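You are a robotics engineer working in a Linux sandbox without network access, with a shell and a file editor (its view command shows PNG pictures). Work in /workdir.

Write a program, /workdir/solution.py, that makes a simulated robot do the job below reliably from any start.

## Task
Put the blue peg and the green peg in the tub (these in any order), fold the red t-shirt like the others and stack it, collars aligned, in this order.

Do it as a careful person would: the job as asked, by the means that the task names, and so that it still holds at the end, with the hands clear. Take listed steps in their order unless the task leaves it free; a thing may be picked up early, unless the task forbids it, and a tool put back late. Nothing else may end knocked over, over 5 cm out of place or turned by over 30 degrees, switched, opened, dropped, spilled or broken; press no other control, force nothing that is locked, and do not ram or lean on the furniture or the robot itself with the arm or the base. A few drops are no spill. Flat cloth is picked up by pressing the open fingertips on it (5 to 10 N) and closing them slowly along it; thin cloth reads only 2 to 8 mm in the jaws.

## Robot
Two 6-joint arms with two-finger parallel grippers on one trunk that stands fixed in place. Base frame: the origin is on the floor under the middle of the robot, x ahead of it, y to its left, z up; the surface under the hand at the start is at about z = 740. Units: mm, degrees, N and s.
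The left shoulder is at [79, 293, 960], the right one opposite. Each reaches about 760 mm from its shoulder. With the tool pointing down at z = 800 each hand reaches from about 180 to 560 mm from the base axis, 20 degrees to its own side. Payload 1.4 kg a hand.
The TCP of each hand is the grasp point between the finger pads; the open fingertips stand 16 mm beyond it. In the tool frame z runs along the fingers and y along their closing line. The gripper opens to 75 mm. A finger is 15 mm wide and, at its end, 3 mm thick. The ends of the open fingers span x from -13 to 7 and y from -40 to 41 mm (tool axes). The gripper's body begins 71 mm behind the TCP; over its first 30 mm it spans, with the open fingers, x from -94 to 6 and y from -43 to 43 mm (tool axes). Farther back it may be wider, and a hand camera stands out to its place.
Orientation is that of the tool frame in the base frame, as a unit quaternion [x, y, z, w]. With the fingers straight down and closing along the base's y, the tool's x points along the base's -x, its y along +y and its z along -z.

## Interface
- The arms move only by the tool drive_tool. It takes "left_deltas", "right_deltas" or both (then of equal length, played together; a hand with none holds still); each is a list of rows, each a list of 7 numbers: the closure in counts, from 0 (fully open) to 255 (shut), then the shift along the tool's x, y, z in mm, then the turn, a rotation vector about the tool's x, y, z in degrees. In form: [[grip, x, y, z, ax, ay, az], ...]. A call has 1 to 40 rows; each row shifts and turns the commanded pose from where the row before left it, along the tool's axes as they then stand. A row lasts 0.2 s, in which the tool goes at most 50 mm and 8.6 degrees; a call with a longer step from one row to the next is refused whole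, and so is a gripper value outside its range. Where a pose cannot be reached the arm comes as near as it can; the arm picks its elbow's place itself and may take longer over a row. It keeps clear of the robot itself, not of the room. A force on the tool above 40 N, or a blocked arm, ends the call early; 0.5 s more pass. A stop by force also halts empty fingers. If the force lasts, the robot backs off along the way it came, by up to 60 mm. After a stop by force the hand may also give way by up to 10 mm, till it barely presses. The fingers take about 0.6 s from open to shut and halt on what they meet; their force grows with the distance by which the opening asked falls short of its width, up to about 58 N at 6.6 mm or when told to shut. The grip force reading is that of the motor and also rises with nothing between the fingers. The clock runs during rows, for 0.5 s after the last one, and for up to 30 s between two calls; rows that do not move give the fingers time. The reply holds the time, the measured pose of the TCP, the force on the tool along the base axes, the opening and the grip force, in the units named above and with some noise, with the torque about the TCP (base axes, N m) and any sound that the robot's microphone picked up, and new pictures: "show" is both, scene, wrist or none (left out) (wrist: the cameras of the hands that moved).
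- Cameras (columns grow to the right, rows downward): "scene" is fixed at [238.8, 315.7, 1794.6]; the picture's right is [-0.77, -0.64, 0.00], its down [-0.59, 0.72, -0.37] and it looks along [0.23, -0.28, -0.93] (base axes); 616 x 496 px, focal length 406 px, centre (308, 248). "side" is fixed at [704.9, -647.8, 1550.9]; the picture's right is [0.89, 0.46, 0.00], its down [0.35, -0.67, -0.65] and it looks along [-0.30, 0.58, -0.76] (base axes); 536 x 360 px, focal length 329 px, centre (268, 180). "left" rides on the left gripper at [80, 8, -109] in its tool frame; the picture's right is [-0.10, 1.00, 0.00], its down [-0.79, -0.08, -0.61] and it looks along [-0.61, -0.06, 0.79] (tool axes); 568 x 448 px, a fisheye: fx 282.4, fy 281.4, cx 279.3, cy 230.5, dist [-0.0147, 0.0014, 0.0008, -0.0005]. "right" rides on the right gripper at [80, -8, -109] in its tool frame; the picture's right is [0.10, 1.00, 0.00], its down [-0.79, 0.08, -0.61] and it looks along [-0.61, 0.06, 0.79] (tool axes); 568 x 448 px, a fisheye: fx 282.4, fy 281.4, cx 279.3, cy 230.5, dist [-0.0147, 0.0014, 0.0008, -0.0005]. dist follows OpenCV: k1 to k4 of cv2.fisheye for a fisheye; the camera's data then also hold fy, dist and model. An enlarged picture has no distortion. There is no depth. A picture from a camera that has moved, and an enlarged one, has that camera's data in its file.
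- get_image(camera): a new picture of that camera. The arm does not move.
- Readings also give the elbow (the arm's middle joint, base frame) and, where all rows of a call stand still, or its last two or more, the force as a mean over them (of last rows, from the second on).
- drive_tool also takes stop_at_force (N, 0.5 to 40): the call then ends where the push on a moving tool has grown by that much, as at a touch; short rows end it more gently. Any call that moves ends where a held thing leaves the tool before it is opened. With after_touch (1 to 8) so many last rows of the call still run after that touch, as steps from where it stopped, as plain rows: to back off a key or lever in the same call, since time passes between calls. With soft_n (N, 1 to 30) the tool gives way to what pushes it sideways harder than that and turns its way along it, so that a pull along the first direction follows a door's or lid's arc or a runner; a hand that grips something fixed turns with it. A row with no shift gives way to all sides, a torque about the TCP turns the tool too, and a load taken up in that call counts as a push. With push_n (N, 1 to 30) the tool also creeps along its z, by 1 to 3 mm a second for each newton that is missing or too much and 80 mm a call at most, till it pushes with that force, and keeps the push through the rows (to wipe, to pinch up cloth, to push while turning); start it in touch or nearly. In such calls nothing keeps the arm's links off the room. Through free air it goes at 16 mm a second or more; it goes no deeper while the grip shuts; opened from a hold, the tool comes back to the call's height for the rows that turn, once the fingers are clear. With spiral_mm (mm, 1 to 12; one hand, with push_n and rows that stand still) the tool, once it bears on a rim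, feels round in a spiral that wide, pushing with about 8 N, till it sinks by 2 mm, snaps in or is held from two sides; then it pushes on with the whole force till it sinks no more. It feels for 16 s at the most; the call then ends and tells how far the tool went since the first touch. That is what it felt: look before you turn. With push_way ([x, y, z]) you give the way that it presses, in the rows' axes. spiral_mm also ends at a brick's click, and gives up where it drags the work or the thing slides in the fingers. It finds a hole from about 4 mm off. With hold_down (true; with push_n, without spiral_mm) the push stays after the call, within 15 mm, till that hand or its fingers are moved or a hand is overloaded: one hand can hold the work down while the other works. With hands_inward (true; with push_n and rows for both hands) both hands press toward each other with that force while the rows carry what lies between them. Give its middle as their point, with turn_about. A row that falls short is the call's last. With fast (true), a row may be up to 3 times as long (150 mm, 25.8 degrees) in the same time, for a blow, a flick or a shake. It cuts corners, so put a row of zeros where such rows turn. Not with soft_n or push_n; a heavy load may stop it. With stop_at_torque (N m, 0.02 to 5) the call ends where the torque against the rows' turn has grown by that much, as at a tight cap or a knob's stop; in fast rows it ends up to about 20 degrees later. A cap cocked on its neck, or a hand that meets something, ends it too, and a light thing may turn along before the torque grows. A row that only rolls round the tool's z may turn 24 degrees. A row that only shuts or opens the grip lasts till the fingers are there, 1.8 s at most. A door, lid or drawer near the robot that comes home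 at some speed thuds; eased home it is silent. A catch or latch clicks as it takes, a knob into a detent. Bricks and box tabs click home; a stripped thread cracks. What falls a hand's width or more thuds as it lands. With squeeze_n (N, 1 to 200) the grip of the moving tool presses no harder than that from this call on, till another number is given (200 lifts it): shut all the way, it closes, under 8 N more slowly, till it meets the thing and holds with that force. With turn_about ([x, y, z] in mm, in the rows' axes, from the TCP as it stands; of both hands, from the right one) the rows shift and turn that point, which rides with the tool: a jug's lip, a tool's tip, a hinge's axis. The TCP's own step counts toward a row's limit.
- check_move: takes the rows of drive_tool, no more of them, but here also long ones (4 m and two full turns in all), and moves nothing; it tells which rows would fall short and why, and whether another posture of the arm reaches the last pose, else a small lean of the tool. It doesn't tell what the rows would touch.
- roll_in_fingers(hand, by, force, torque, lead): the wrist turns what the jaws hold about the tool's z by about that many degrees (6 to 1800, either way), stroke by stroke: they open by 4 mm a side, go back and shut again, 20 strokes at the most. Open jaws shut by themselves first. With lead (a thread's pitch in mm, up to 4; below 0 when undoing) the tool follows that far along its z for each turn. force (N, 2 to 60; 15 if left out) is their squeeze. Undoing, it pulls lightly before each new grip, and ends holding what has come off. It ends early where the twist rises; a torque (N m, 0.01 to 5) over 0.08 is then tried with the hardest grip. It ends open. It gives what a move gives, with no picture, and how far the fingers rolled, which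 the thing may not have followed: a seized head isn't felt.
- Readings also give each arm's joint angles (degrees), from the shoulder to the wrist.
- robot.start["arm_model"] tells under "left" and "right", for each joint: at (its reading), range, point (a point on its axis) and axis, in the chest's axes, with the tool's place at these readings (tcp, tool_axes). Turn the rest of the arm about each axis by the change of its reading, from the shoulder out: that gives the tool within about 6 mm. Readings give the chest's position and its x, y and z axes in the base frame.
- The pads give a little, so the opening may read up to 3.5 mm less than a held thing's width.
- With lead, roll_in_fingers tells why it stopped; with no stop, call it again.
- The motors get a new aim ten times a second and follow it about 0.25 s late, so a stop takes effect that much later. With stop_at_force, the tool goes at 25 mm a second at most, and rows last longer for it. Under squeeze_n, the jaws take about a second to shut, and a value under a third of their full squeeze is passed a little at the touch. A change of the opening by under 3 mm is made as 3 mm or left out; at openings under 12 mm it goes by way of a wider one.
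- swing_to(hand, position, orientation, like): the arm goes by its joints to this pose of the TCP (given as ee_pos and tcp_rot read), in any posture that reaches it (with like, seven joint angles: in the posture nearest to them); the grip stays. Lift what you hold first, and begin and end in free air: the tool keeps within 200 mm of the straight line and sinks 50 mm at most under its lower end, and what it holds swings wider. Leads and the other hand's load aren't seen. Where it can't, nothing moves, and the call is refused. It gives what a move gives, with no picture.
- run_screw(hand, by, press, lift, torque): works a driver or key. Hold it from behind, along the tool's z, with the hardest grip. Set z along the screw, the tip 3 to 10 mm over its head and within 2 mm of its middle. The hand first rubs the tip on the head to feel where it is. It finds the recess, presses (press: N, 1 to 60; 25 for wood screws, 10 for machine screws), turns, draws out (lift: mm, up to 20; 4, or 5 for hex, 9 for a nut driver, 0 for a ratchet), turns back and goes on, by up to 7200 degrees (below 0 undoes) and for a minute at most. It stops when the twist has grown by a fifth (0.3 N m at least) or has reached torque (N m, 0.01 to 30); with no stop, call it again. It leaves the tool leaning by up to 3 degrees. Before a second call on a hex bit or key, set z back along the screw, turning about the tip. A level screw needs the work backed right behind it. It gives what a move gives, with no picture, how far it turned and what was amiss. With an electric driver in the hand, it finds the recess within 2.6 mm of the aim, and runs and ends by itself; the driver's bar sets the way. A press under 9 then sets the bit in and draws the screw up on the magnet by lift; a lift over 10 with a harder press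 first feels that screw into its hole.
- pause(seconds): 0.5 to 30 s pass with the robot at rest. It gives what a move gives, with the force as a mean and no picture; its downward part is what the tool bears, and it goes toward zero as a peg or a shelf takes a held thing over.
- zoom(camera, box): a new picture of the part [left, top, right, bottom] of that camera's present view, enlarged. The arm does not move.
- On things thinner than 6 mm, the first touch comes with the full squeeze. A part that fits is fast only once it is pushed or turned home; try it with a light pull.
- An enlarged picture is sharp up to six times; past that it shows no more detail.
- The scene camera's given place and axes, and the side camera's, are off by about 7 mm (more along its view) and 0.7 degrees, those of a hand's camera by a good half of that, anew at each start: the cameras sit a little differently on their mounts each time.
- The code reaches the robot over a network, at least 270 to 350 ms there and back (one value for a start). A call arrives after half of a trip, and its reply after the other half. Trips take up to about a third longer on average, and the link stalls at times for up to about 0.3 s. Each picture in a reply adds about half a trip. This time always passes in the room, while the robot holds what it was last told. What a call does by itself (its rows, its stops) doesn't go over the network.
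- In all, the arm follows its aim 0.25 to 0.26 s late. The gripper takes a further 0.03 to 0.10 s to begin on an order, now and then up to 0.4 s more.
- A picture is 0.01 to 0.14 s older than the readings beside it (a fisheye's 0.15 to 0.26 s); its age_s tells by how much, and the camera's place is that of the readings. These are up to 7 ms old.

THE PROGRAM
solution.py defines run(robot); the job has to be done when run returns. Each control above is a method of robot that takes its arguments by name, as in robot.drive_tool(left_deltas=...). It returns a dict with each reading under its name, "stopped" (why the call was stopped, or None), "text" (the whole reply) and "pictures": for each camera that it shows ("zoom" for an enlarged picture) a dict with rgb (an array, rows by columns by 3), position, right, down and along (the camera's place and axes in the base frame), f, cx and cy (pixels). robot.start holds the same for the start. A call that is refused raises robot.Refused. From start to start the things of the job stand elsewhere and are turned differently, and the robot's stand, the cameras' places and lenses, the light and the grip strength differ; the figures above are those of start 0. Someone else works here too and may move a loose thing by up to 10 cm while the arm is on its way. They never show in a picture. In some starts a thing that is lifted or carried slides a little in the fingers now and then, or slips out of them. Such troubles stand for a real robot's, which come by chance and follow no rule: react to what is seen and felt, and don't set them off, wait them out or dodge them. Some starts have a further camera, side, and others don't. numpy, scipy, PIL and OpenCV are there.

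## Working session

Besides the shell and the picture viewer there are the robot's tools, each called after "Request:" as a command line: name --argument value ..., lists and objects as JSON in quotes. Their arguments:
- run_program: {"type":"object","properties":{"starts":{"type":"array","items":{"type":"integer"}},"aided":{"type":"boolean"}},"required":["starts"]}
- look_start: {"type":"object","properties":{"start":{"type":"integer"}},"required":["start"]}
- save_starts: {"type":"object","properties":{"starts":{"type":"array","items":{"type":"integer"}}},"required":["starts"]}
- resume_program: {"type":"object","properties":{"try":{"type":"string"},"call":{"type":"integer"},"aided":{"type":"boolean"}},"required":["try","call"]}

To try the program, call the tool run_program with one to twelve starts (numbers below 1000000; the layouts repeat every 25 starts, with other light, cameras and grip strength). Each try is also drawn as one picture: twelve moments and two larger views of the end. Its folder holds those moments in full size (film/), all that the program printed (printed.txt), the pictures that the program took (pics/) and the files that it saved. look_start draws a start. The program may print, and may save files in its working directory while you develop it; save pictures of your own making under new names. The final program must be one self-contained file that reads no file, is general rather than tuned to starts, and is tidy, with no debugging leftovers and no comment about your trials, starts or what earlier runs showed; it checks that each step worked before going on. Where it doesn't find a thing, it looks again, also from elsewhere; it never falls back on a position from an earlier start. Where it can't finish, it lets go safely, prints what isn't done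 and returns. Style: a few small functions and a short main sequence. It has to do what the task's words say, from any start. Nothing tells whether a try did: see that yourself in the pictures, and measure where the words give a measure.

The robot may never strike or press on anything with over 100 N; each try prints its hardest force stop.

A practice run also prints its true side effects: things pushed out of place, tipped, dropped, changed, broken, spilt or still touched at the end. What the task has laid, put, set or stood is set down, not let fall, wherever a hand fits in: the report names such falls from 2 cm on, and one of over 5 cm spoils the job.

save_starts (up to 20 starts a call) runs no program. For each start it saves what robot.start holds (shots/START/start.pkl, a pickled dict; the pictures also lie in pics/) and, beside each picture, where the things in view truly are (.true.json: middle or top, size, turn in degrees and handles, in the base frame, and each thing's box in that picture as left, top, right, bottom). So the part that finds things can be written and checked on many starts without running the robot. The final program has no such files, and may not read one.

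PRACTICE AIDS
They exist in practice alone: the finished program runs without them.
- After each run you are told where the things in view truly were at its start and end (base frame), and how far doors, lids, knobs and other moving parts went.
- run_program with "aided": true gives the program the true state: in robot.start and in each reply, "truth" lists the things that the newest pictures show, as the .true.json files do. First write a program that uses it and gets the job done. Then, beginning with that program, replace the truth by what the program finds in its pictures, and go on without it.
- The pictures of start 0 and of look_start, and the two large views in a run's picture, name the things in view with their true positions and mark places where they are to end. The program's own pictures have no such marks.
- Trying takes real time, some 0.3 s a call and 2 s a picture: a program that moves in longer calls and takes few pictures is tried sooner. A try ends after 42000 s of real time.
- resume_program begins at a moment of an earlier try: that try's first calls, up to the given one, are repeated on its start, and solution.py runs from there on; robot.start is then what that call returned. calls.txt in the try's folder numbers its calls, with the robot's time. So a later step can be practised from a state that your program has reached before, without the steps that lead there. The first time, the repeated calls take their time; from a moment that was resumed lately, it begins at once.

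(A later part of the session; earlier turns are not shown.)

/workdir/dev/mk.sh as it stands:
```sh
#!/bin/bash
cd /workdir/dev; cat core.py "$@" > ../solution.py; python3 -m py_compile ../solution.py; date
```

View /workdir/m0.png

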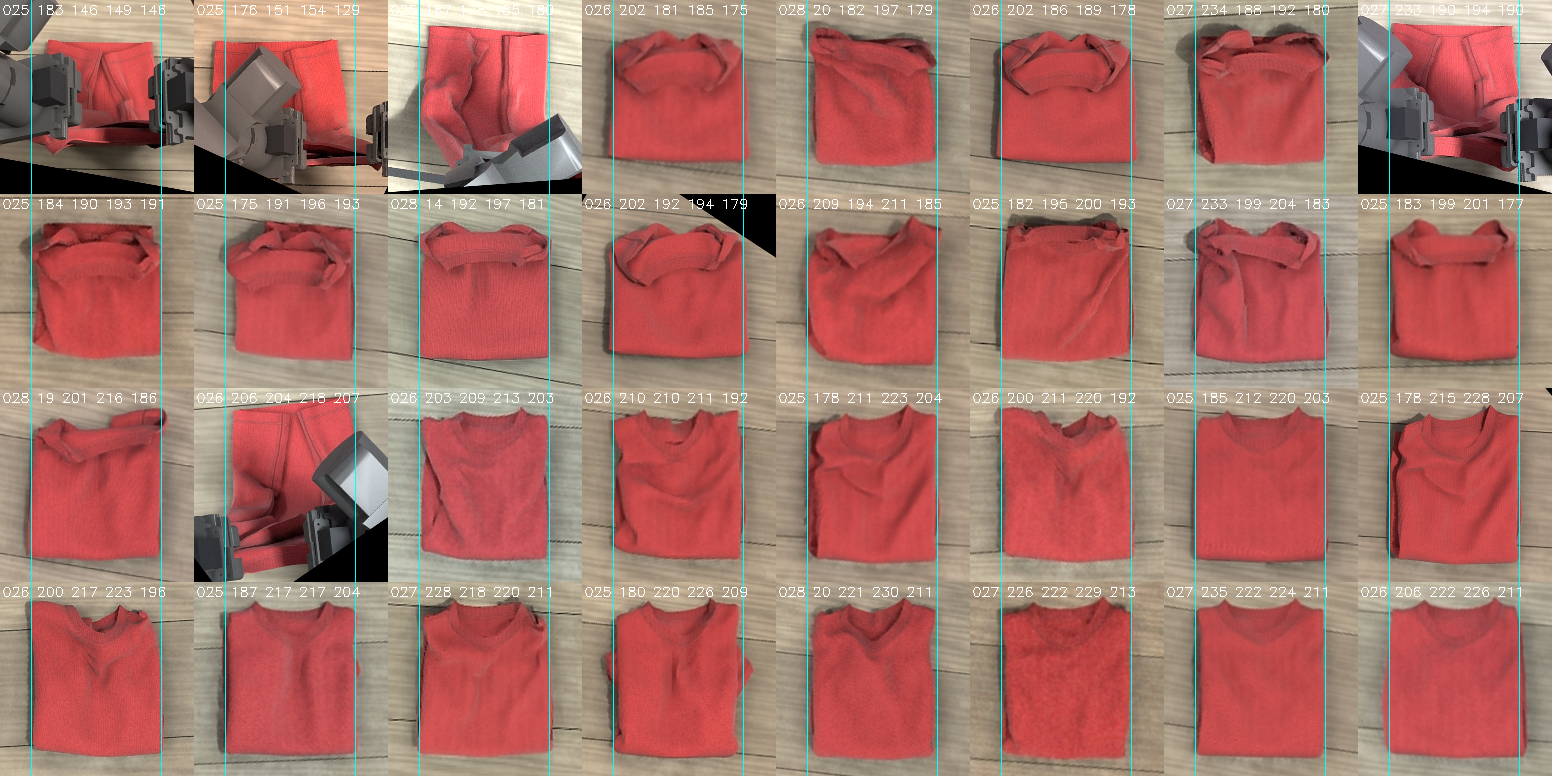

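```bash
cd /workdir/fin; ls; cat mk.sh; cat a_core.py
```

```text
__pycache__
a_core.py
b_pegs.py
c_fold.py
cmp.py
d_stack.py
final.py
finals.py
flips.py
full.py
measure.py
mk.sh
pats.py
seq.py
stages.py
undefined.py
#!/bin/bash
cd /workdir/fin; cat a_core.py b_pegs.py c_fold.py d_stack.py > final.py; python3 -m py_compile final.py; wc -l final.py; awk 'length>120{print FILENAME": "FNR": "length}' final.py; python3 -m pyflakes final.py 2>&1 | head
"""Put the blue and the green peg in the tub, then fold the red t-shirt and stack it on the pile.

Places are fingertip places in the base frame (mm), angles are degrees, and forces are newtons.
"""
from contextlib import suppress
from itertools import product

import cv2
import numpy as np
from scipy.ndimage import map_coordinates
from scipy.optimize import least_squares
from scipy.spatial import cKDTree
from scipy.spatial.transform import Rotation

TABLE = 740.0
CLOTH = TABLE + 4.0
MIDDLE = np.array([440.0, 0.0])
UP = np.array([0.0, 0.0, 1.0])
SIDE = {"left": 1, "right": -1}
OPEN, SHUT = 75.0, 0.0


class Trouble(Exception):
    """A step did not work."""


# ---------------------------------------------------------------- geometry

def spin(vector):
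    return Rotation.from_rotvec(vector).as_matrix()


def unit(vector):
    return vector / np.linalg.norm(vector)


def turn_between(a, b):
    return Rotation.from_matrix(a.T @ b).as_rotvec()


def degrees_between(a, b):
    return np.degrees(np.linalg.norm(turn_between(a, b)))


def along(degrees):
    return np.array([np.cos(np.radians(degrees)), np.sin(np.radians(degrees))])


def bearing(vector):
    return np.degrees(np.arctan2(vector[1], vector[0]))


def wrap(degrees, period=360):
    return (degrees + period / 2) % period - period / 2


def at(xy, z):
    return np.array([xy[0], xy[1], z], float)


def attitude(yaw, pitch=0.0, roll=0.0):
    """Tool axes with the fingers down, leaning by pitch toward yaw and by roll to the left of it."""
    lean = Rotation.from_euler("ZXY", [yaw, roll, -pitch], degrees=True)
    return lean.as_matrix() @ np.diag([-1.0, 1.0, -1.0])


def leaning(yaw, toward, degrees):
    """Tool axes with the fingers down at this yaw, then leant over to point toward a bearing."""
    return spin(at(along(toward - 90), 0) * np.radians(degrees)) @ attitude(yaw)


class Frame:
    """Plane coordinates: u along the heading, v to the left of it."""

    def __init__(self, origin, yaw):
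        self.origin, self.yaw = np.array(origin, float), yaw
        self.axes = np.array([along(yaw), along(yaw + 90)])

    def local(self, points):
        return (points - self.origin) @ self.axes.T

    def world(self, u, v):
        return self.origin + np.array([u, v]) @ self.axes

    def moved(self, u, v):
        return Frame(self.world(u, v), self.yaw)

    def toward(self, other, share):
        return Frame(self.origin + (other.origin - self.origin) * share, self.yaw + (other.yaw - self.yaw) * share)

    def headed_near(self, yaw):
        return Frame(self.origin, yaw + wrap(self.yaw - yaw, 180))

    def agrees_with(self, other):
        return np.linalg.norm(self.origin - other.origin) < 15 and abs(wrap(self.yaw - other.yaw, 180)) < 15


def area(outline):
    return cv2.contourArea(outline.astype(np.float32)) if len(outline) else 0.0


def centroid(outline):
    moments = cv2.moments(outline.astype(np.float32))
    return np.array([moments["m10"], moments["m01"]]) / moments["m00"]


def boxed(outline, yaw):
    """Middle frame and size of the rectangle with this heading round an outline."""
    frame = Frame([0, 0], yaw)
    local = frame.local(outline)
    return frame.moved(*(local.min(0) + local.max(0)) / 2), np.ptp(local, axis=0)


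def squared(outline, yaw):
    """Middle frame and size of a roughly rectangular outline, headed near yaw."""
    hull = cv2.approxPolyDP(cv2.convexHull(outline.astype(np.float32)), 2, True)[:, 0]
    edges = (np.roll(hull, 1, 0) - hull) @ [1, 1j]
    turn = np.degrees(np.angle(np.sum(np.abs(edges) ** 2 * np.exp(4j * np.angle(edges))))) / 4
    return boxed(outline, yaw + wrap(turn - yaw, 90))


def mirror_axis(outline):
    """Frame at the centroid of an outline, along its best axis of symmetry."""
    centre, tree = centroid(outline), cKDTree(outline)

    def misfit(yaw):
        frame = Frame(centre, yaw)
        return tree.query(centre + frame.local(outline[::4]) * [1, -1] @ frame.axes)[0].mean()

    rough = min(range(-90, 90, 3), key=misfit)
    return Frame(centre, min(np.arange(rough - 3, rough + 3, 0.2), key=misfit))


def follow(frame, marks, outline):
    """Move a frame so that the marks (in its coordinates) lie on the outline again."""
    tree = cKDTree(outline)

    def misses(x):
        moved = Frame(frame.origin + x[:2], frame.yaw + x[2] / 4)
        return np.r_[tree.query(moved.origin + marks @ moved.axes, k=2)[0].mean(1), 0.05 * x]

    x = np.zeros(3)
    for scale in (10.0, 2.0):
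        x = least_squares(misses, x + 1e-3, loss="cauchy", f_scale=scale, x_scale=5).x
    return Frame(frame.origin + x[:2], frame.yaw + x[2] / 4)


# ---------------------------------------------------------------- arms

JOINTS = [0, 1, 3, 4, 5, 6]
FRICTION_LAG = np.radians([0.2, 0.3, 0.95, 1.4, 0.85, 1.0])
LAG_PER_REACH = np.radians([0.0, 2.6, 0.0, 0.0, 0.0, 0.0]) / 1000  # rad / mm
STEADY_SAG = np.radians([0.0, 0.25, 0.1, 0.0, 0.0, 0.0])
STIFFNESS = np.array([80.0, 80.0, 80.0, 10.0, 10.0, 10.0]) * 1000  # N mm / rad
FINGERTIP = np.array([0.0, 0.0, 16.0])


class Arm:
    """Kinematics of one arm, with what is known of its errors and of its present command."""

    def __init__(self, name, start):
        model, chest = start["arm_model"][name], np.array(start["chest position"])
        self.name, self.side = name, SIDE[name]
        self.zero = np.radians(model["at"])[JOINTS]
        self.limits = np.radians(model["range"])[JOINTS]
        self.limits[2, 0] = np.radians(18)
        self.points = np.array(model["point"])[JOINTS] + chest
        self.axes = np.array([unit(axis) for axis in np.array(model["axis"])[JOINTS]])
        self.tcp = np.array(model["tcp"]) + chest
        self.frame = Rotation.from_matrix(np.array(model["tool_axes"]).T).as_matrix()
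        self.base = self.points[0, :2]
        self.joint_error, self.camera_error = np.zeros(6), np.zeros(3)
        self.read(start)
        self.restart(self.reading, OPEN)

    def read(self, reply):
        self.q = np.radians(reply[self.name + "_joint angles"])[JOINTS]
        self.width = reply[self.name + "_grip_width"]
        self.reading = (np.array(reply[self.name + "_ee_pos"]),
                        Rotation.from_quat(reply[self.name + "_tcp_rot"]).as_matrix())

    def restart(self, command, gap):
        """Go on from where the arm stands, under the given commanded TCP pose."""
        self.command, self.lead = command, np.zeros(6)
        tip, frame = self.pose()
        self.goal = dict(tip=tip, frame=frame, gap=gap, press=0.0)

    def chain(self, q):
        """TCP, tool axes, joint places and joint axes at these joint angles."""
        turns = spin(self.axes * (q - self.zero)[:, None])
        frame, shift, points, axes = np.eye(3), np.zeros(3), [], []
        for point, axis, turn in zip(self.points, self.axes, turns):
            points.append(frame @ point + shift)
            axes.append(frame @ axis)
            shift = shift + frame @ (point - turn @ point)
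            frame = frame @ turn
        return frame @ self.tcp + shift, frame @ self.frame, np.array(points), np.array(axes)

    def forward(self, q):
        """True fingertip place, tool axes and Jacobian at these joint readings."""
        tcp, frame, points, axes = self.chain(q + self.joint_error)
        tip = tcp + frame @ FINGERTIP
        return tip, frame, np.vstack([np.cross(axes, tip - points).T, axes.T])

    def inverse(self, tip, frame, q=None):
        """Joint readings that bring the fingertips nearest to the pose, and the miss in mm."""
        q = self.zero if q is None else q
        weight = np.array([1, 1, 1, 200, 200, 200])
        for _ in range(40):
            here, axes, jacobian = self.forward(q)
            miss = np.r_[tip - here, axes @ turn_between(axes, frame)] * weight
            if np.abs(miss).max() < 0.1:
                break
            jacobian = jacobian * weight[:, None]
            step = np.linalg.solve(jacobian.T @ jacobian + 100 * np.eye(6), jacobian.T @ miss)
            q = np.clip(q + step * min(1, 0.4 / np.abs(step).max()), *self.limits.T)
        return q, np.linalg.norm(miss)

    def pose(self):
        return self.forward(self.q)[:2]

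    def reading_at(self, tip, frame):
        return self.chain(self.inverse(tip, frame)[0])[:2]

    def shortfall(self):
        """How far the fingertips stand from their goal, as far as friction explains it."""
        return np.clip(self.goal["tip"] - self.pose()[0], -10, 10)

    def reaches(self, tip, frame, elbow=32):
        q, miss = self.inverse(tip, frame)
        room = np.minimum(q - self.limits[:, 0], self.limits[:, 1] - q)
        return miss < 1 and q[2] > np.radians(elbow) and room.min() > np.radians(3)

    def least_lean(self, tips, yaw, toward=None, least=0):
        """Tool axes with this yaw, leaning as little as brings all these places into easy reach."""
        for degrees in range(least, 56, 2):
            frame = leaning(yaw, yaw if toward is None else toward, degrees)
            if all(self.reaches(tip, frame) for tip in tips):
                return frame
        raise Trouble(f"the {self.name} hand cannot reach {tips[0].round()}")

    def way_up(self):
        """A place well above the table that the hand reaches with its present tool axes."""
        tip, frame = self.goal["tip"], self.goal["frame"]
        for height, pull in product((max(tip[2], 885), 850, 820), range(0, 200, 20)):
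            place = at(tip[:2] + pull * unit(self.base - tip[:2]), height)
            if self.reaches(place, frame, elbow=26):
                return place
        return tip

    def commands(self, goals):
        """TCP poses to command so that the soft, sticky joints follow these goals."""
        q, poses = self.q, []
        for goal in goals:
            target, miss = self.inverse(goal["tip"], goal["frame"], q)
            if miss > 16:
                raise Trouble(f"the {self.name} hand cannot reach {goal['tip'].round()}")
            travel, q = target - q, target
            self.lead = self.lead + np.minimum(1, (travel / np.radians(0.4)) ** 2) * (np.sign(travel) - self.lead)
            lag = FRICTION_LAG + LAG_PER_REACH * np.linalg.norm(self.chain(q)[2][4, :2] - self.base)
            push = -goal["press"] * self.forward(q)[2][2] / STIFFNESS
            poses.append(self.chain(np.clip(q + self.lead * lag - STEADY_SAG + push, *self.limits.T))[:2])
        return poses

    def rows_to(self, pose, gap, count):
        """So many rows of drive_tool that lead the command to a TCP pose."""
        (place, frame), self.command = self.command, pose
        shift, turn = (pose[0] - place) / count, turn_between(frame, pose[1]) / count
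        grip = int(round(255 * (1 - gap / OPEN)))
        return [[grip, *(shift @ frame @ spin(turn * k)).tolist(), *np.degrees(turn).tolist()] for k in range(count)]


def blend(a, b, share):
    goal = {key: a[key] + (b[key] - a[key]) * share for key in ("tip", "gap", "press")}
    return dict(goal, frame=a["frame"] @ spin(turn_between(a["frame"], b["frame"]) * share))


def raised(stage, height):
    return {arm: dict(key, tip=key["tip"] + height * UP) for arm, key in stage.items()}


class Rig:
    """The robot, driven by fingertip goals in the calibrated frame.

    A key changes some of a hand's goal (tip, frame, gap, press), in so many rows or at so long a step.
    A stage holds one key for every arm that takes part.
    """

    def __init__(self, robot):
        self.robot = robot
        self.left, self.right = self.arms = [Arm(name, robot.start) for name in SIDE]
        self.scene, self.scene_error = robot.start["pictures"]["scene"], np.zeros(6)
        self.parked = set()

    def take(self, reply):
        for arm in self.arms:
            arm.read(reply)
        return reply

    def move(self, arm, *keys, **options):
        return self.together(*[{arm: key} for key in keys], **options)

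    def together(self, *stages, step=35.0, **options):
        """Lead the arms through these stages, in step."""
        goals = {arm: [arm.goal] for arm in stages[0]}
        for stage in stages:
            legs = {arm: (goals[arm][-1], {**goals[arm][-1], **key}) for arm, key in stage.items()}
            count = int(np.ceil(max(max(end.get("rows", 1), degrees_between(start["frame"], end["frame"]) / 6.5,
                                        np.linalg.norm(end["tip"] - start["tip"]) / end.get("step", step))
                                    for start, end in legs.values())))
            for arm, (start, end) in legs.items():
                goals[arm] += [blend(start, end, (i + 1) / count) for i in range(count)]
        rows = {arm: [] for arm in goals}
        for i, poses in enumerate(zip(*[arm.commands(goals[arm][1:]) for arm in goals]), 1):
            count = int(np.ceil(max(max(np.linalg.norm(place - arm.command[0]) / 49,
                                        degrees_between(arm.command[1], frame) / 8.5, 1)
                                    for arm, (place, frame) in zip(goals, poses))))
            for arm, pose in zip(goals, poses):
                arm.goal = goals[arm][i]
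                rows[arm] += arm.rows_to(pose, arm.goal["gap"], count)
        return self.play(rows, options)

    def play(self, rows, options):
        """Drive the rows, and make sure that they were played to their end."""
        self.parked -= set(rows)
        total = max(map(len, rows.values()))
        for first in range(0, total, 40):
            deltas = {arm.name + "_deltas": rows[arm][first:first + 40] for arm in rows}
            reply = self.take(self.robot.drive_tool(**deltas, **(options if first + 40 >= total else {})))
            if reply["stopped"] or "out of reach" in reply["text"]:
                for arm in rows:
                    arm.restart(arm.reading, arm.goal["gap"])
                    if not reply["stopped"]:
                        with suppress(Trouble):
                            self.swing(arm, *arm.pose())
                raise Trouble(reply["stopped"] or "a hand fell short of its way")
        return reply

    def swing(self, arm, tip, frame):
        tcp, axes = arm.reading_at(tip, frame)
        for _ in range(3):
            with suppress(self.robot.Refused):
                self.take(self.robot.swing_to(hand=arm.name, position=tcp.tolist(),
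                                              orientation=Rotation.from_matrix(axes).as_quat().tolist()))
                arm.restart((tcp, axes), arm.goal["gap"])
                self.parked.discard(arm)
                return
            self.robot.pause(seconds=1)
        raise Trouble(f"the {arm.name} arm finds no way to {tip.round()}")

    def park(self, *arms):
        """Swing the arms out to the sides, clear of the scene camera's view of the table."""
        for arm in arms or self.arms:
            if arm not in self.parked:
                self.swing(arm, at(arm.base + 300 * along(80 * arm.side), 960), attitude(80 * arm.side))
                self.parked.add(arm)

    def approach(self, arm, xy):
        """Bring a parked arm over the table, short of a place."""
        if arm in self.parked:
            heading = bearing(xy - arm.base)
            reach = np.clip(np.linalg.norm(xy - arm.base), 300, 380)
            self.swing(arm, at(arm.base + reach * along(heading), 900), attitude(heading))

    def retreat(self, *arms):
        """Draw the hands up and back, and park them."""
        self.together({arm: dict(tip=arm.way_up()) for arm in arms}, step=45)
        self.park(*arms)

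    def touch_down(self, stage):
        """Lower the hands from above till they press lightly. Gives how much higher each met the floor."""
        self.together(raised(stage, 22), {arm: dict(key, step=8) for arm, key in stage.items()},
                      dict.fromkeys(stage, dict(press=5.0, rows=2)))
        return {arm: -arm.shortfall()[2] for arm in stage}

    def look(self, centre, radius):
        """An enlarged scene picture of the table round this place."""
        pixels = project(self.scene, np.array([at(centre + radius * along(a), TABLE) for a in range(0, 360, 30)]))
        size = np.array(self.scene["rgb"].shape[1::-1])
        box = np.r_[np.clip(pixels.min(0), 0, size - 20), np.clip(pixels.max(0), 20, size)]
        picture = self.robot.zoom(camera="scene", box=[int(b) for b in box])["pictures"]["zoom"]
        return shifted(picture, self.scene_error[:3], spin(self.scene_error[3:]))

    def peek(self, arm, *keys):
        """Move a hand, and give its camera's picture with the camera's calibrated place."""
        picture = self.move(arm, *keys, dict(rows=2), show="wrist")["pictures"][arm.name]
        return mounted(picture, arm, arm.reading, arm.q)

    def views(self, centre, radius):
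        """Pictures of the table: from above first, then more widely, then from the hands."""
        self.park()
        yield self.look(centre, radius)
        yield self.look(MIDDLE, 700)
        for arm in self.arms:
            for heading in np.array([30, -10, -50]) * arm.side:
                self.swing(arm, at(arm.base + 330 * along(heading), 960), attitude(heading, 15))
                yield self.peek(arm)
            self.park(arm)

    def find(self, finder, name, centre=MIDDLE, radius=600):
        for picture in self.views(centre, radius):
            if (found := finder(picture)) is not None:
                self.park()
                return found
        raise Trouble(f"{name} is nowhere to be seen")


def let_go_safely(rig, trouble):
    """Set down whatever the hands still hold, open them and park the arms."""
    print("trouble:", trouble)
    anyway = suppress(Trouble, rig.robot.Refused)
    busy = [arm for arm in rig.arms if arm not in rig.parked]
    if holding := [arm for arm in busy if arm.goal["gap"] == SHUT and arm.width > 1.2]:
        with anyway:
            rig.together({arm: dict(tip=at(arm.goal["tip"], TABLE + 10), press=0.0) for arm in holding},
                         step=10, stop_at_force=14)
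    for arm in busy:
        with anyway:
            rig.move(arm, dict(gap=34.0, press=0.0, rows=3), dict(rows=2), squeeze_n=200)
        for height in range(int(arm.goal["tip"][2]) + 20, int(TABLE) + 100, 20):
            with anyway:
                rig.move(arm, dict(tip=at(arm.goal["tip"], height)))
        with anyway:
            rig.move(arm, dict(tip=arm.way_up()))
        with anyway:
            rig.park(arm)


# ---------------------------------------------------------------- pictures

def shifted(picture, shift, turn):
    axes = {key: turn @ np.array(picture[key]) for key in ("right", "down", "along")}
    return {**picture, **axes, "position": picture["position"] + shift}


def mounted(picture, arm, reading, q):
    """A hand camera's picture with the camera's place corrected for the arm's errors."""
    tip, frame, _ = arm.forward(q)
    turn = frame @ reading[1].T
    place = tip + frame @ (arm.camera_error - FINGERTIP) + turn @ (picture["position"] - reading[0])
    return shifted(picture, place - picture["position"], turn)


def project(picture, points):
    offset = points - picture["position"]
    x, y, z = (offset @ picture[key] for key in ("right", "down", "along"))
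    if picture.get("model") == "fisheye":
        radius = np.hypot(x, y) + 1e-9
        angle = np.arctan2(radius, z)
        z = radius / (angle * np.polyval([*picture["dist"][::-1], 1], angle ** 2))
    return np.stack([picture["cx"] + picture["f"] * x / z,
                     picture["cy"] + picture.get("fy", picture["f"]) * y / z], -1)


def rays(picture, pixels):
    x = (pixels[:, 0] - picture["cx"]) / picture["f"]
    y = (pixels[:, 1] - picture["cy"]) / picture.get("fy", picture["f"])
    z = np.ones_like(x)
    if picture.get("model") == "fisheye":
        angle = radius = np.hypot(x, y) + 1e-9
        for _ in range(4):
            angle = radius / np.polyval([*picture["dist"][::-1], 1], angle ** 2)
        z = radius / np.tan(angle)
    directions = np.c_[x, y, z] @ np.array([picture["right"], picture["down"], picture["along"]])
    return directions / np.linalg.norm(directions, axis=1, keepdims=True)


def on_plane(picture, pixels, height):
    directions = rays(picture, pixels)
    drop = np.minimum(directions[:, 2:], -1e-3)
    return (picture["position"] + directions * (height - picture["position"][2]) / drop)[:, :2]


def top_view(picture, centre, radius, height, pitch):
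    """Colours and places on a level square round a place, rows along x and columns along y."""
    steps = np.arange(-radius, radius + pitch / 2, pitch)
    x, y = np.meshgrid(centre[0] + steps, centre[1] + steps, indexing="ij")
    pixels = project(picture, np.dstack([x, y, np.full_like(x, height)])).astype(np.float32)
    return cv2.remap(np.ascontiguousarray(picture["rgb"]), pixels, None, cv2.INTER_LINEAR), np.dstack([x, y])


def channels(rgb):
    return cv2.split(cv2.GaussianBlur(rgb.astype(np.float32), (0, 0), 0.8) + 4)


def redness(rgb):
    r, g, b = channels(rgb)
    return (r - np.maximum(g, 0.8 * b)) / (r + g) - np.maximum(0, (g - b) / (r + g))


def yellowness(rgb):
    r, g, b = channels(rgb)
    return (np.minimum(r, 1.3 * g) - b) / (r + b)


def tint(rgb, colour):
    """How blue or green each pixel is."""
    r, g, b = channels(rgb)
    own, other = (b, g) if colour == "blue" else (g, b)
    return (own - np.maximum(r, other)) / own


def largest_contour(mask):
    found = cv2.findContours(mask.astype(np.uint8), cv2.RETR_EXTERNAL, cv2.CHAIN_APPROX_NONE)[0]
    return max(found, key=cv2.contourArea)[:, 0] if found else np.zeros((0, 2), int)


def red_contour(picture):
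    red, light = redness(picture["rgb"]) > 0.24, channels(picture["rgb"])[0]
    return largest_contour(red & (light > 0.25 * np.percentile(light[red], 90)) if red.any() else red)


def red_outline(picture, height):
    """The red t-shirt's outline at this height, or None."""
    outline = on_plane(picture, red_contour(picture), height)
    return outline if area(outline) > 10000 else None


def find_red(rig, centre, radius, height):
    return rig.find(lambda picture: red_outline(picture, height), "the red t-shirt", centre, radius)


def edge_pixels(picture):
    """Points of the shirt's outline where it borders on bare table."""
    pixels = red_contour(picture)
    cols, rows = pixels.T
    down, right = np.gradient(cv2.GaussianBlur(redness(picture["rgb"]), (0, 0), 1.5))
    outward = -np.c_[right[rows, cols], down[rows, cols]]
    outward /= np.linalg.norm(outward, axis=1, keepdims=True) + 1e-9
    size = np.array(picture["rgb"].shape[1::-1])
    beyond = np.clip(pixels + 5 * outward, 0, size - 1).astype(int)
    r, g, b = cv2.GaussianBlur(picture["rgb"], (0, 0), 1)[beyond[:, 1], beyond[:, 0]].astype(float).T
    clear = (r > 55) & (r > 1.03 * b) & (r < 1.5 * g) & (pixels.min(1) > 5) & ((size - pixels).min(1) > 6)
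    return (pixels + 0.5 * outward)[clear]


def shirt_frame(outline):
    """Frame of a flat shirt: the origin at its collar, u toward its hem."""
    frame = mirror_axis(outline)
    u, v = frame.local(outline).T
    if u[np.abs(v).argmax()] > 0:
        frame, u = Frame(frame.origin, wrap(frame.yaw + 180)), -u
    return frame.moved(u.min(), 0)


# ---------------------------------------------------------------- calibration

SCENE_SPREAD = np.r_[5, 5, 8, np.radians([0.5, 0.5, 0.5])]
ARM_SPREAD = np.r_[np.radians([0.5, 0.3, 0.4, 2, 2, 2]), 3.5, 3.5, 3.5]
VIEWPOINTS = ((200, 230, 850, 0), (350, 130, 810, 0), (230, 30, 810, -20),  # u, v over the shirt, z, yaw
              (130, -140, 810, -55), (70, 70, 830, -80), (120, 170, 880, -40))


def edge_views(rig, arm, shirt):
    """What one hand sees of the shirt's edge from several poses."""
    rig.swing(arm, at(arm.base + [320, 0], 920), attitude(0))
    for u, v, z, yaw in VIEWPOINTS:
        tip = at(shirt.world(u, v * arm.side), z)
        with suppress(Trouble):
            frame = arm.least_lean([tip], yaw * arm.side, least=6)
            picture = rig.move(arm, dict(tip=tip, frame=frame), dict(rows=2), show="wrist")["pictures"][arm.name]
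            pixels = edge_pixels(picture)[::5]
            steepness = -rays(picture, pixels)[:, 2]
            pixels, steepness = pixels[steepness > 0.2], steepness[steepness > 0.2]
            blur = (picture["position"][2] - TABLE) / steepness ** 2 / picture["f"]
            yield arm, arm.reading, arm.q, picture, pixels, 1 / (1 + blur)
    rig.park(arm)


def fit_errors(rig, overview, views, margin=150):
    """Fit camera and joint errors so that all pictures agree on the shirt's outline. Gives the misfit."""
    mask = np.zeros(np.add(overview["rgb"].shape[:2], 2 * margin), np.uint8)
    cv2.fillPoly(mask, [red_contour(overview).astype(np.int32) + margin], 1)
    distance = cv2.distanceTransform(1 - mask, cv2.DIST_L2, 5) - cv2.distanceTransform(mask, cv2.DIST_L2, 5)
    distance = cv2.GaussianBlur(distance - 0.5 * np.sign(distance), (0, 0), 1)
    distance *= (overview["position"][2] - TABLE) / overview["f"]

    def residuals(x, scale):
        rig.scene_error = x[:6] * SCENE_SPREAD
        for arm, errors in zip(rig.arms, x[6:].reshape(2, 9) * ARM_SPREAD):
            arm.joint_error, arm.camera_error = errors[:6], errors[6:]
        scene, misses = shifted(overview, rig.scene_error[:3], spin(rig.scene_error[3:])), []
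        for arm, reading, q, picture, pixels, weights in views:
            points = on_plane(mounted(picture, arm, reading, q), pixels, CLOTH)
            seen = project(scene, np.c_[points, np.full(len(points), CLOTH)]) + margin
            misses.append(weights * map_coordinates(distance, seen.T[::-1], order=1, mode="nearest"))
        misses = np.concatenate(misses)
        return np.r_[np.sign(misses) * scale * np.sqrt(np.log1p((misses / scale) ** 2)) / 3, x]

    x = np.zeros(24)
    for scale in (6.0, 1.5):
        x = least_squares(residuals, x, args=(scale,), max_nfev=12).x
    return 3 * np.median(np.abs(residuals(x, 1e3)[:-len(x)]))


def calibrate(rig):
    """Learn where the cameras and fingertips truly are, with the flat shirt as the pattern."""
    for _ in range(3):
        rig.scene_error = np.zeros(6)
        outline = find_red(rig, MIDDLE, 400, CLOTH)
        overview, shirt = rig.look(centroid(outline), 380), shirt_frame(outline)
        if fit_errors(rig, overview, [view for arm in rig.arms for view in edge_views(rig, arm, shirt)]) < 2.5:
            return
    raise Trouble("the cameras do not agree on where the red t-shirt lies")
```

```bash
cd /workdir/fin; cat c_fold.py
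```

```text
# ---------------------------------------------------------------- folding

COLLAR_X, SHOULDER_GRIP_LEAST_X = 207.0, 237.0  # in reach, and clear of the robot's own base
BITE, SHOULDER_BITE = 42.0, 38.0  # how much cloth a pinch gathers
HEM_GRIP = 54.0  # from the hem
SHOULDER_GRIP_MOST_V, SHOULDER_PITCH, SHOULDER_TOE = 85.0, 24, 10
HOIST, COLLAR_OVERSHOOT = 275.0, 37.0


class Shirt:
    """The red t-shirt: its measures when flat, and its frame and outline as last seen."""

    def __init__(self, rig):
        self.outline = find_red(rig, MIDDLE, 400, CLOTH)
        self.frame = shirt_frame(self.outline)
        u, v = self.half_outline(1).T
        v = np.abs(v)
        self.length = np.median(u[(u > 0.9 * u.max()) & (v < 120)])
        self.half = np.median(v[(u > 0.6 * self.length) & (u < 0.9 * self.length)])
        sleeve = np.c_[u, v][v > self.half + 15]
        self.cuff = sleeve[sleeve[:, 1].argmax()], sleeve[(sleeve @ [1, 0.3]).argmax()]

    def half_outline(self, side):
        """The outline in the shirt's frame, with v counted toward this side."""
        return self.frame.local(self.outline) * [1, side]

    def look(self, rig, marks):
        """See the shirt anew, knowing it by those parts of its outline that have kept their shape."""
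        self.outline = find_red(rig, self.frame.world(self.length / 2, 0), 340, CLOTH + 2)
        self.frame = follow(self.frame, marks, self.outline)

    def check_unmoved(self, picture):
        seen = on_plane(picture, edge_pixels(picture), CLOTH + 2)
        seen = seen[np.linalg.norm(seen - picture["position"][:2], axis=1) < 280]
        if len(seen) > 100 and np.median(cKDTree(self.outline).query(seen)[0]) > 25:
            raise Trouble("the red t-shirt is not where it was seen")


def nearer_arm(rig, *places):
    return min(rig.arms, key=lambda arm: max(np.linalg.norm(place - arm.base) for place in places))


def jaws_at(inner, outward, frame, gap, floor, **more):
    """A key with one fingertip on the floor at inner, and the other one outward of it."""
    return dict(tip=at(inner + outward * gap / 2, floor + 7 * abs(frame[2, 0])), frame=frame, gap=gap, **more)


def slide_into_reach(rig):
    """Draw the flat shirt along under the fingertips till both its ends can be worked on."""
    for _ in range(2):
        shirt = Shirt(rig)
        off_centre = np.clip(abs(shirt.frame.world(shirt.length, 0)[1]) - 55, 0, 45)
        pull = COLLAR_X + abs(shirt.frame.yaw) - off_centre / 3 - shirt.frame.origin[0]
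        if off_centre / 6 - 12 < pull < 4:
            return shirt
        pull += 6 if pull > 0 else -12
        stage = {}
        for arm in rig.arms:
            place = shirt.frame.world(80 if pull < 0 else shirt.length - 50, 115 * arm.side)
            frame = arm.least_lean([at(place, TABLE + 60), at(place + [pull, 0], TABLE + 30)], 0)
            stage[arm] = jaws_at(place, np.zeros(2), frame, 50.0, CLOTH)
            rig.approach(arm, place)
        rig.together(raised(stage, 55))
        errors = rig.touch_down(stage)
        rig.together({arm: dict(tip=stage[arm]["tip"] + [pull, 0, errors[arm]], press=3.0, step=7) for arm in stage},
                     dict.fromkeys(stage, {}),
                     {arm: dict(tip=stage[arm]["tip"] + [pull, 0, 30], press=0.0, step=15) for arm in stage})
        rig.retreat(*stage)
    return Shirt(rig)


def pinch_edges(rig, shirt, edges, depth=BITE, spare=20):
    """Gather edges (arm: place, outward direction, tool axes) against the inner fingers. Gives the depth."""
    def stage(gap, **more):
        return {arm: jaws_at(edge - bite * outward, outward, frame, gap, floors[arm], **more)
                for arm, (edge, outward, frame) in edges.items()}

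    for arm, (edge, _, _) in edges.items():
        rig.approach(arm, edge)
    for deeper, thickness in ((0, 1.75), (6, 1.4), (12, 1.0)):
        bite, gap, floors = depth + deeper, depth + deeper + spare, dict.fromkeys(edges, TABLE + 2)
        pictures = rig.together(raised(stage(gap), 55), dict.fromkeys(edges, {}), show="wrist")["pictures"]
        for arm in edges:
            shirt.check_unmoved(mounted(pictures[arm.name], arm, arm.reading, arm.q))
        floors = {arm: TABLE + 2 + error for arm, error in rig.touch_down(stage(gap)).items()}
        rig.together(*[stage(gap * share, press=2.0) for share in np.linspace(7 / 8, 0, 8)],
                     stage(SHUT, rows=2), stage(SHUT, press=0.0))
        if all(arm.width > thickness for arm in edges):
            return bite
        rig.together(dict.fromkeys(edges, dict(gap=30.0, rows=2)),
                     {arm: dict(tip=arm.goal["tip"] + 30 * UP) for arm in edges})
    raise Trouble("the cloth would not be pinched")


def release_cloth(rig, strokes):
    """Open the jaws, stroke along the cloth by so much, and withdraw."""
    def beyond(back, up, **more):
        ends = {arm: arm.goal["tip"] + stroke for arm, stroke in strokes.items()}
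        return {arm: dict(tip=end + at(back * unit(arm.base - end[:2]), up), **more) for arm, end in ends.items()}

    rig.together(dict.fromkeys(strokes, dict(gap=26.0, rows=2)), dict.fromkeys(strokes, dict(rows=2)),
                 beyond(0, 0, step=12), beyond(10, 25, step=15), beyond(30, 55))
    rig.retreat(*strokes)


def turn_over(rig, arm, end, frame, rise, stroke):
    """Carry a pinched edge along an arc, let it go and stroke it flat."""
    keys = []
    for angle in np.pi * np.linspace(0.1, 1, 10):
        key = blend(arm.goal, dict(arm.goal, tip=end, frame=frame), (1 - np.cos(angle)) / 2)
        keys.append(dict(key, tip=key["tip"] + UP * rise * np.sin(angle)))
    rig.move(arm, *keys, step=25)
    release_cloth(rig, {arm: stroke})


def fold_hem(rig, shirt, side, crease):
    """Turn the lower part of one side in."""
    outline = shirt.half_outline(side)
    outline = outline[outline[:, 0] > 0.55 * shirt.length]
    corner = outline[(outline @ [0.6, 1.0]).argmax()]

    def edge_point(distance):
        ring = outline[np.abs(np.linalg.norm(outline - corner, axis=1) - distance) < 4]
        return ring[(ring @ [-1, 0.3]).argmax()]

    yaw = shirt.frame.yaw + side * np.clip(0.6 * bearing(edge_point(15) - edge_point(65)), -5, 20)
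    edge, outward = shirt.frame.world(*edge_point(HEM_GRIP) * [1, side]), along(yaw + 90 * side)
    end = at(shirt.frame.world(shirt.length - HEM_GRIP, (2 * crease - shirt.half + BITE) * side), CLOTH + 12)
    stroke = at(45 * along(shirt.frame.yaw - 90 * side), 8)
    arm = nearer_arm(rig, edge, (end + stroke)[:2])
    first = arm.least_lean([at(edge - BITE * outward, CLOTH), at(edge, CLOTH + 50)], yaw)
    last = arm.least_lean([end + stroke, end + 40 * UP], shirt.frame.yaw - 10 * side,
                          least=int(np.degrees(np.arccos(-first[2, 2]))))
    pinch_edges(rig, shirt, {arm: (edge, outward, first)})
    turn_over(rig, arm, end, last, 55, stroke)


def fold_sleeve(rig, shirt, side, crease):
    """Lay a sleeve over onto the back, which turns the upper part of that side in."""
    arm, outline = rig.left if side > 0 else rig.right, shirt.half_outline(side)
    upper, lower = shirt.cuff
    grip, turn = upper + 0.3 * (lower - upper), bearing(lower - upper)
    edge = shirt.frame.world(*(grip + outline[outline[:, 1].argmax()] - upper) * [1, side])
    before, after = shirt.frame.yaw + side * turn, shirt.frame.yaw - side * turn
    bite = pinch_edges(rig, shirt, {arm: (edge, along(before + 90 * side), attitude(before))})
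    u, v = grip - bite * along(turn + 90)
    onto_other_sleeve = shirt.half_outline(-side)[:, 1].max() < shirt.half
    higher, short = (12, 3) if onto_other_sleeve else (0, 13)
    end = at(shirt.frame.world(u - higher, (2 * crease - v + short) * side), CLOTH + 14)
    stroke = at(55 * along(after - 90 * side), 4)
    last = arm.least_lean([end + 70 * UP, end + stroke], after, bearing(end[:2] - arm.base))
    turn_over(rig, arm, end, last, 0.85 * (v - crease), stroke)


def fold_side(rig, shirt, side, crease):
    """Fold one side in along the line v = crease, till nothing is seen to stand out."""
    marks = shirt.frame.local(shirt.outline)[shirt.half_outline(side)[:, 1] < 55][::2]
    for _ in range(6):
        u, v = shirt.half_outline(side).T
        try:
            if v[u > 0.8 * shirt.length].max() > crease + 30:
                fold_hem(rig, shirt, side, crease)
            elif v.max() > crease + 70:
                fold_sleeve(rig, shirt, side, crease)
            else:
                return
        except Trouble as trouble:
            let_go_safely(rig, trouble)
        shirt.look(rig, marks)
    raise Trouble("a side of the red t-shirt is not folded in")


def shoulder_axes(arm, frame, pitch, roll=0.0, toe=0.0):
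    return attitude(frame.yaw - (90 + toe) * arm.side, pitch, roll * arm.side)


def shoulder_hold(frame, grips, u, height, pitch=SHOULDER_PITCH, roll=0.0):
    """A stage that holds the shoulders taut, so far along the frame and so high over the table."""
    stage = {}
    for arm, grip in grips.items():
        tip = at(frame.world(*(grip + [u, 8 * arm.side])), TABLE + height)
        choices = [shoulder_axes(arm, frame, pitch + more, roll) for more in range(0, 22, 3)]
        axes = next((axes for axes in choices if arm.reaches(tip, axes, elbow=24)), choices[-1])
        stage[arm] = dict(tip=tip, frame=axes, step=25)
    return stage


def shoulder_point(shirt, side, margin):
    """Where to pinch a shoulder seam, so far inside the strip's edge, in the shirt's frame."""
    u, v = shirt.half_outline(side).T
    widest = v[(u > 35) & (u < 60)].max()
    across = np.clip(widest - margin, min(70, widest - 9), SHOULDER_GRIP_MOST_V)
    return np.array([u[np.abs(v - across) < 4].min(), across * side])


def grip_shoulders(rig, shirt):
    """Pinch both shoulders. Gives a frame between the grips, their places in it, and the length beyond them."""
    for margin in (14, 12, 9):
        points = {arm: shoulder_point(shirt, arm.side, margin) for arm in rig.arms}
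        middle = np.mean(list(points.values()), axis=0)
        frame, grips = shirt.frame.moved(*middle), {arm: point - middle for arm, point in points.items()}
        room = min(frame.world(*grip)[0] for grip in grips.values()) - SHOULDER_GRIP_LEAST_X
        edges = {arm: (frame.world(*grip), -along(frame.yaw - SHOULDER_TOE * arm.side),
                       shoulder_axes(arm, frame, SHOULDER_PITCH, toe=SHOULDER_TOE)) for arm, grip in grips.items()}
        try:
            for arm in grips:
                rig.approach(arm, shirt.frame.world(100, 230 * arm.side))
            rig.together(shoulder_hold(frame, grips, 45, 100))
            bite = pinch_edges(rig, shirt, edges, SHOULDER_BITE, np.clip(2 * room + SHOULDER_BITE, -6, 14))
            rig.together(shoulder_hold(frame, grips, bite, 60))
            if all(arm.width > 0.8 for arm in grips):
                return frame.moved(bite, 0), grips, shirt.length - middle[0] - bite
            rig.together(shoulder_hold(frame, grips, bite / 2, 20))
            raise Trouble("a shoulder slipped out of the jaws")
        except Trouble as trouble:
            let_go_safely(rig, trouble)
            shirt.look(rig, shirt.frame.local(shirt.outline)[::2])
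    raise Trouble("the shoulders of the red t-shirt would not be pinched")


def find_hem(rig, frame, expected):
    """The middle of the strip's hem in this frame, as far as the hands leave it in view."""
    picture = rig.look(frame.world(*expected), 200)
    u, v = (frame.local(on_plane(picture, red_contour(picture), CLOTH)) - expected).T
    end = np.max(u[np.abs(v) < 50], initial=-99)
    if abs(end) > 30:
        return expected
    v = v[np.abs(u - end) < 25]
    return expected + [end, (v.min() + v.max()) / 2 if np.ptp(v) > 145 else 0.0]


def fold_collar(rig, shirt):
    """Hoist the strip by its shoulders and lay its upper half over the lower one. Gives the packet's frame."""
    frame, grips, hanging = grip_shoulders(rig, shirt)
    rig.together(shoulder_hold(frame, grips, -10, HOIST, 30))
    u, v = frame.local(shirt.outline).T
    v, half = v[u > u.max() - 40], shirt.length / 2
    hem = find_hem(rig, frame, np.array([hanging - 0.66 * HOIST, (v.min() + v.max()) / 2]))
    crease = Frame(frame.world(hem[0] - half, 0), frame.yaw + bearing([half, hem[1]]))
    radius = hanging - half + COLLAR_OVERSHOOT
    rig.together(*[shoulder_hold(crease, grips, radius * np.sin(angle), 30 + (radius - 22) * np.cos(angle),
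                                 30 - 4 * angle, -6.37 * angle) for angle in np.linspace(0.2, np.pi / 2, 7)])
    release_cloth(rig, dict.fromkeys(grips, np.zeros(3)))
    return crease.moved(half / 2, 0)


def find_packet(rig, expected):
    """Frame at the middle of the folded shirt's crease, its length, and its width where it is to be held."""
    place = centroid(find_red(rig, expected.origin, 400, CLOTH))
    outline = find_red(rig, place, 240, TABLE + 14)
    box, _ = squared(outline, expected.yaw)
    u, v = box.local(outline).T
    crease = np.percentile(u[(u < 0) & (np.abs(v) < 60)], 30)
    beside = np.abs(u - crease - 80) < 45
    left, right = np.median(v[beside & (v > 0)]), np.median(v[beside & (v < 0)])
    return box.moved(crease, (left + right) / 2), u.max() - crease, left - right


def brush_collar(rig, packet, length, height):
    """Stroke a collar end that has flopped back forward again."""
    start, end = (at(packet.world(u, 0), TABLE + height) for u in (length - 105, length + 45))
    arm = nearer_arm(rig, start[:2], end[:2])
    frame = arm.least_lean([start, end, end + 50 * UP], packet.yaw)
    rig.approach(arm, start[:2])
    rig.move(arm, dict(tip=start + 60 * UP, frame=frame, gap=OPEN), dict(tip=start, step=12),
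             dict(tip=end, step=10), dict(tip=end + 50 * UP, step=15))
    rig.retreat(arm)


def fold_shirt(rig):
    """Fold the shirt to the size of those on the pile. Gives the packet's frame."""
    _, size = find_pile(rig)
    shirt = slide_into_reach(rig)
    first = -1 if shirt.frame.world(shirt.length, 0)[1] > 0 else 1
    for side in (first, -first):
        fold_side(rig, shirt, side, size[1] / 2)
    packet, length, width = find_packet(rig, fold_collar(rig, shirt))
    for height, too_short in ((30, 12), (26, 20)):
        if length < size[0] - too_short:
            brush_collar(rig, packet, length, height)
            packet, length, width = find_packet(rig, packet.moved(length / 2, 0))
    if np.abs([length, width] - size).max() > 55:
        raise Trouble(f"the folded t-shirt measures {length:.0f} by {width:.0f} mm")
    return packet.moved(length / 2, 0)
```

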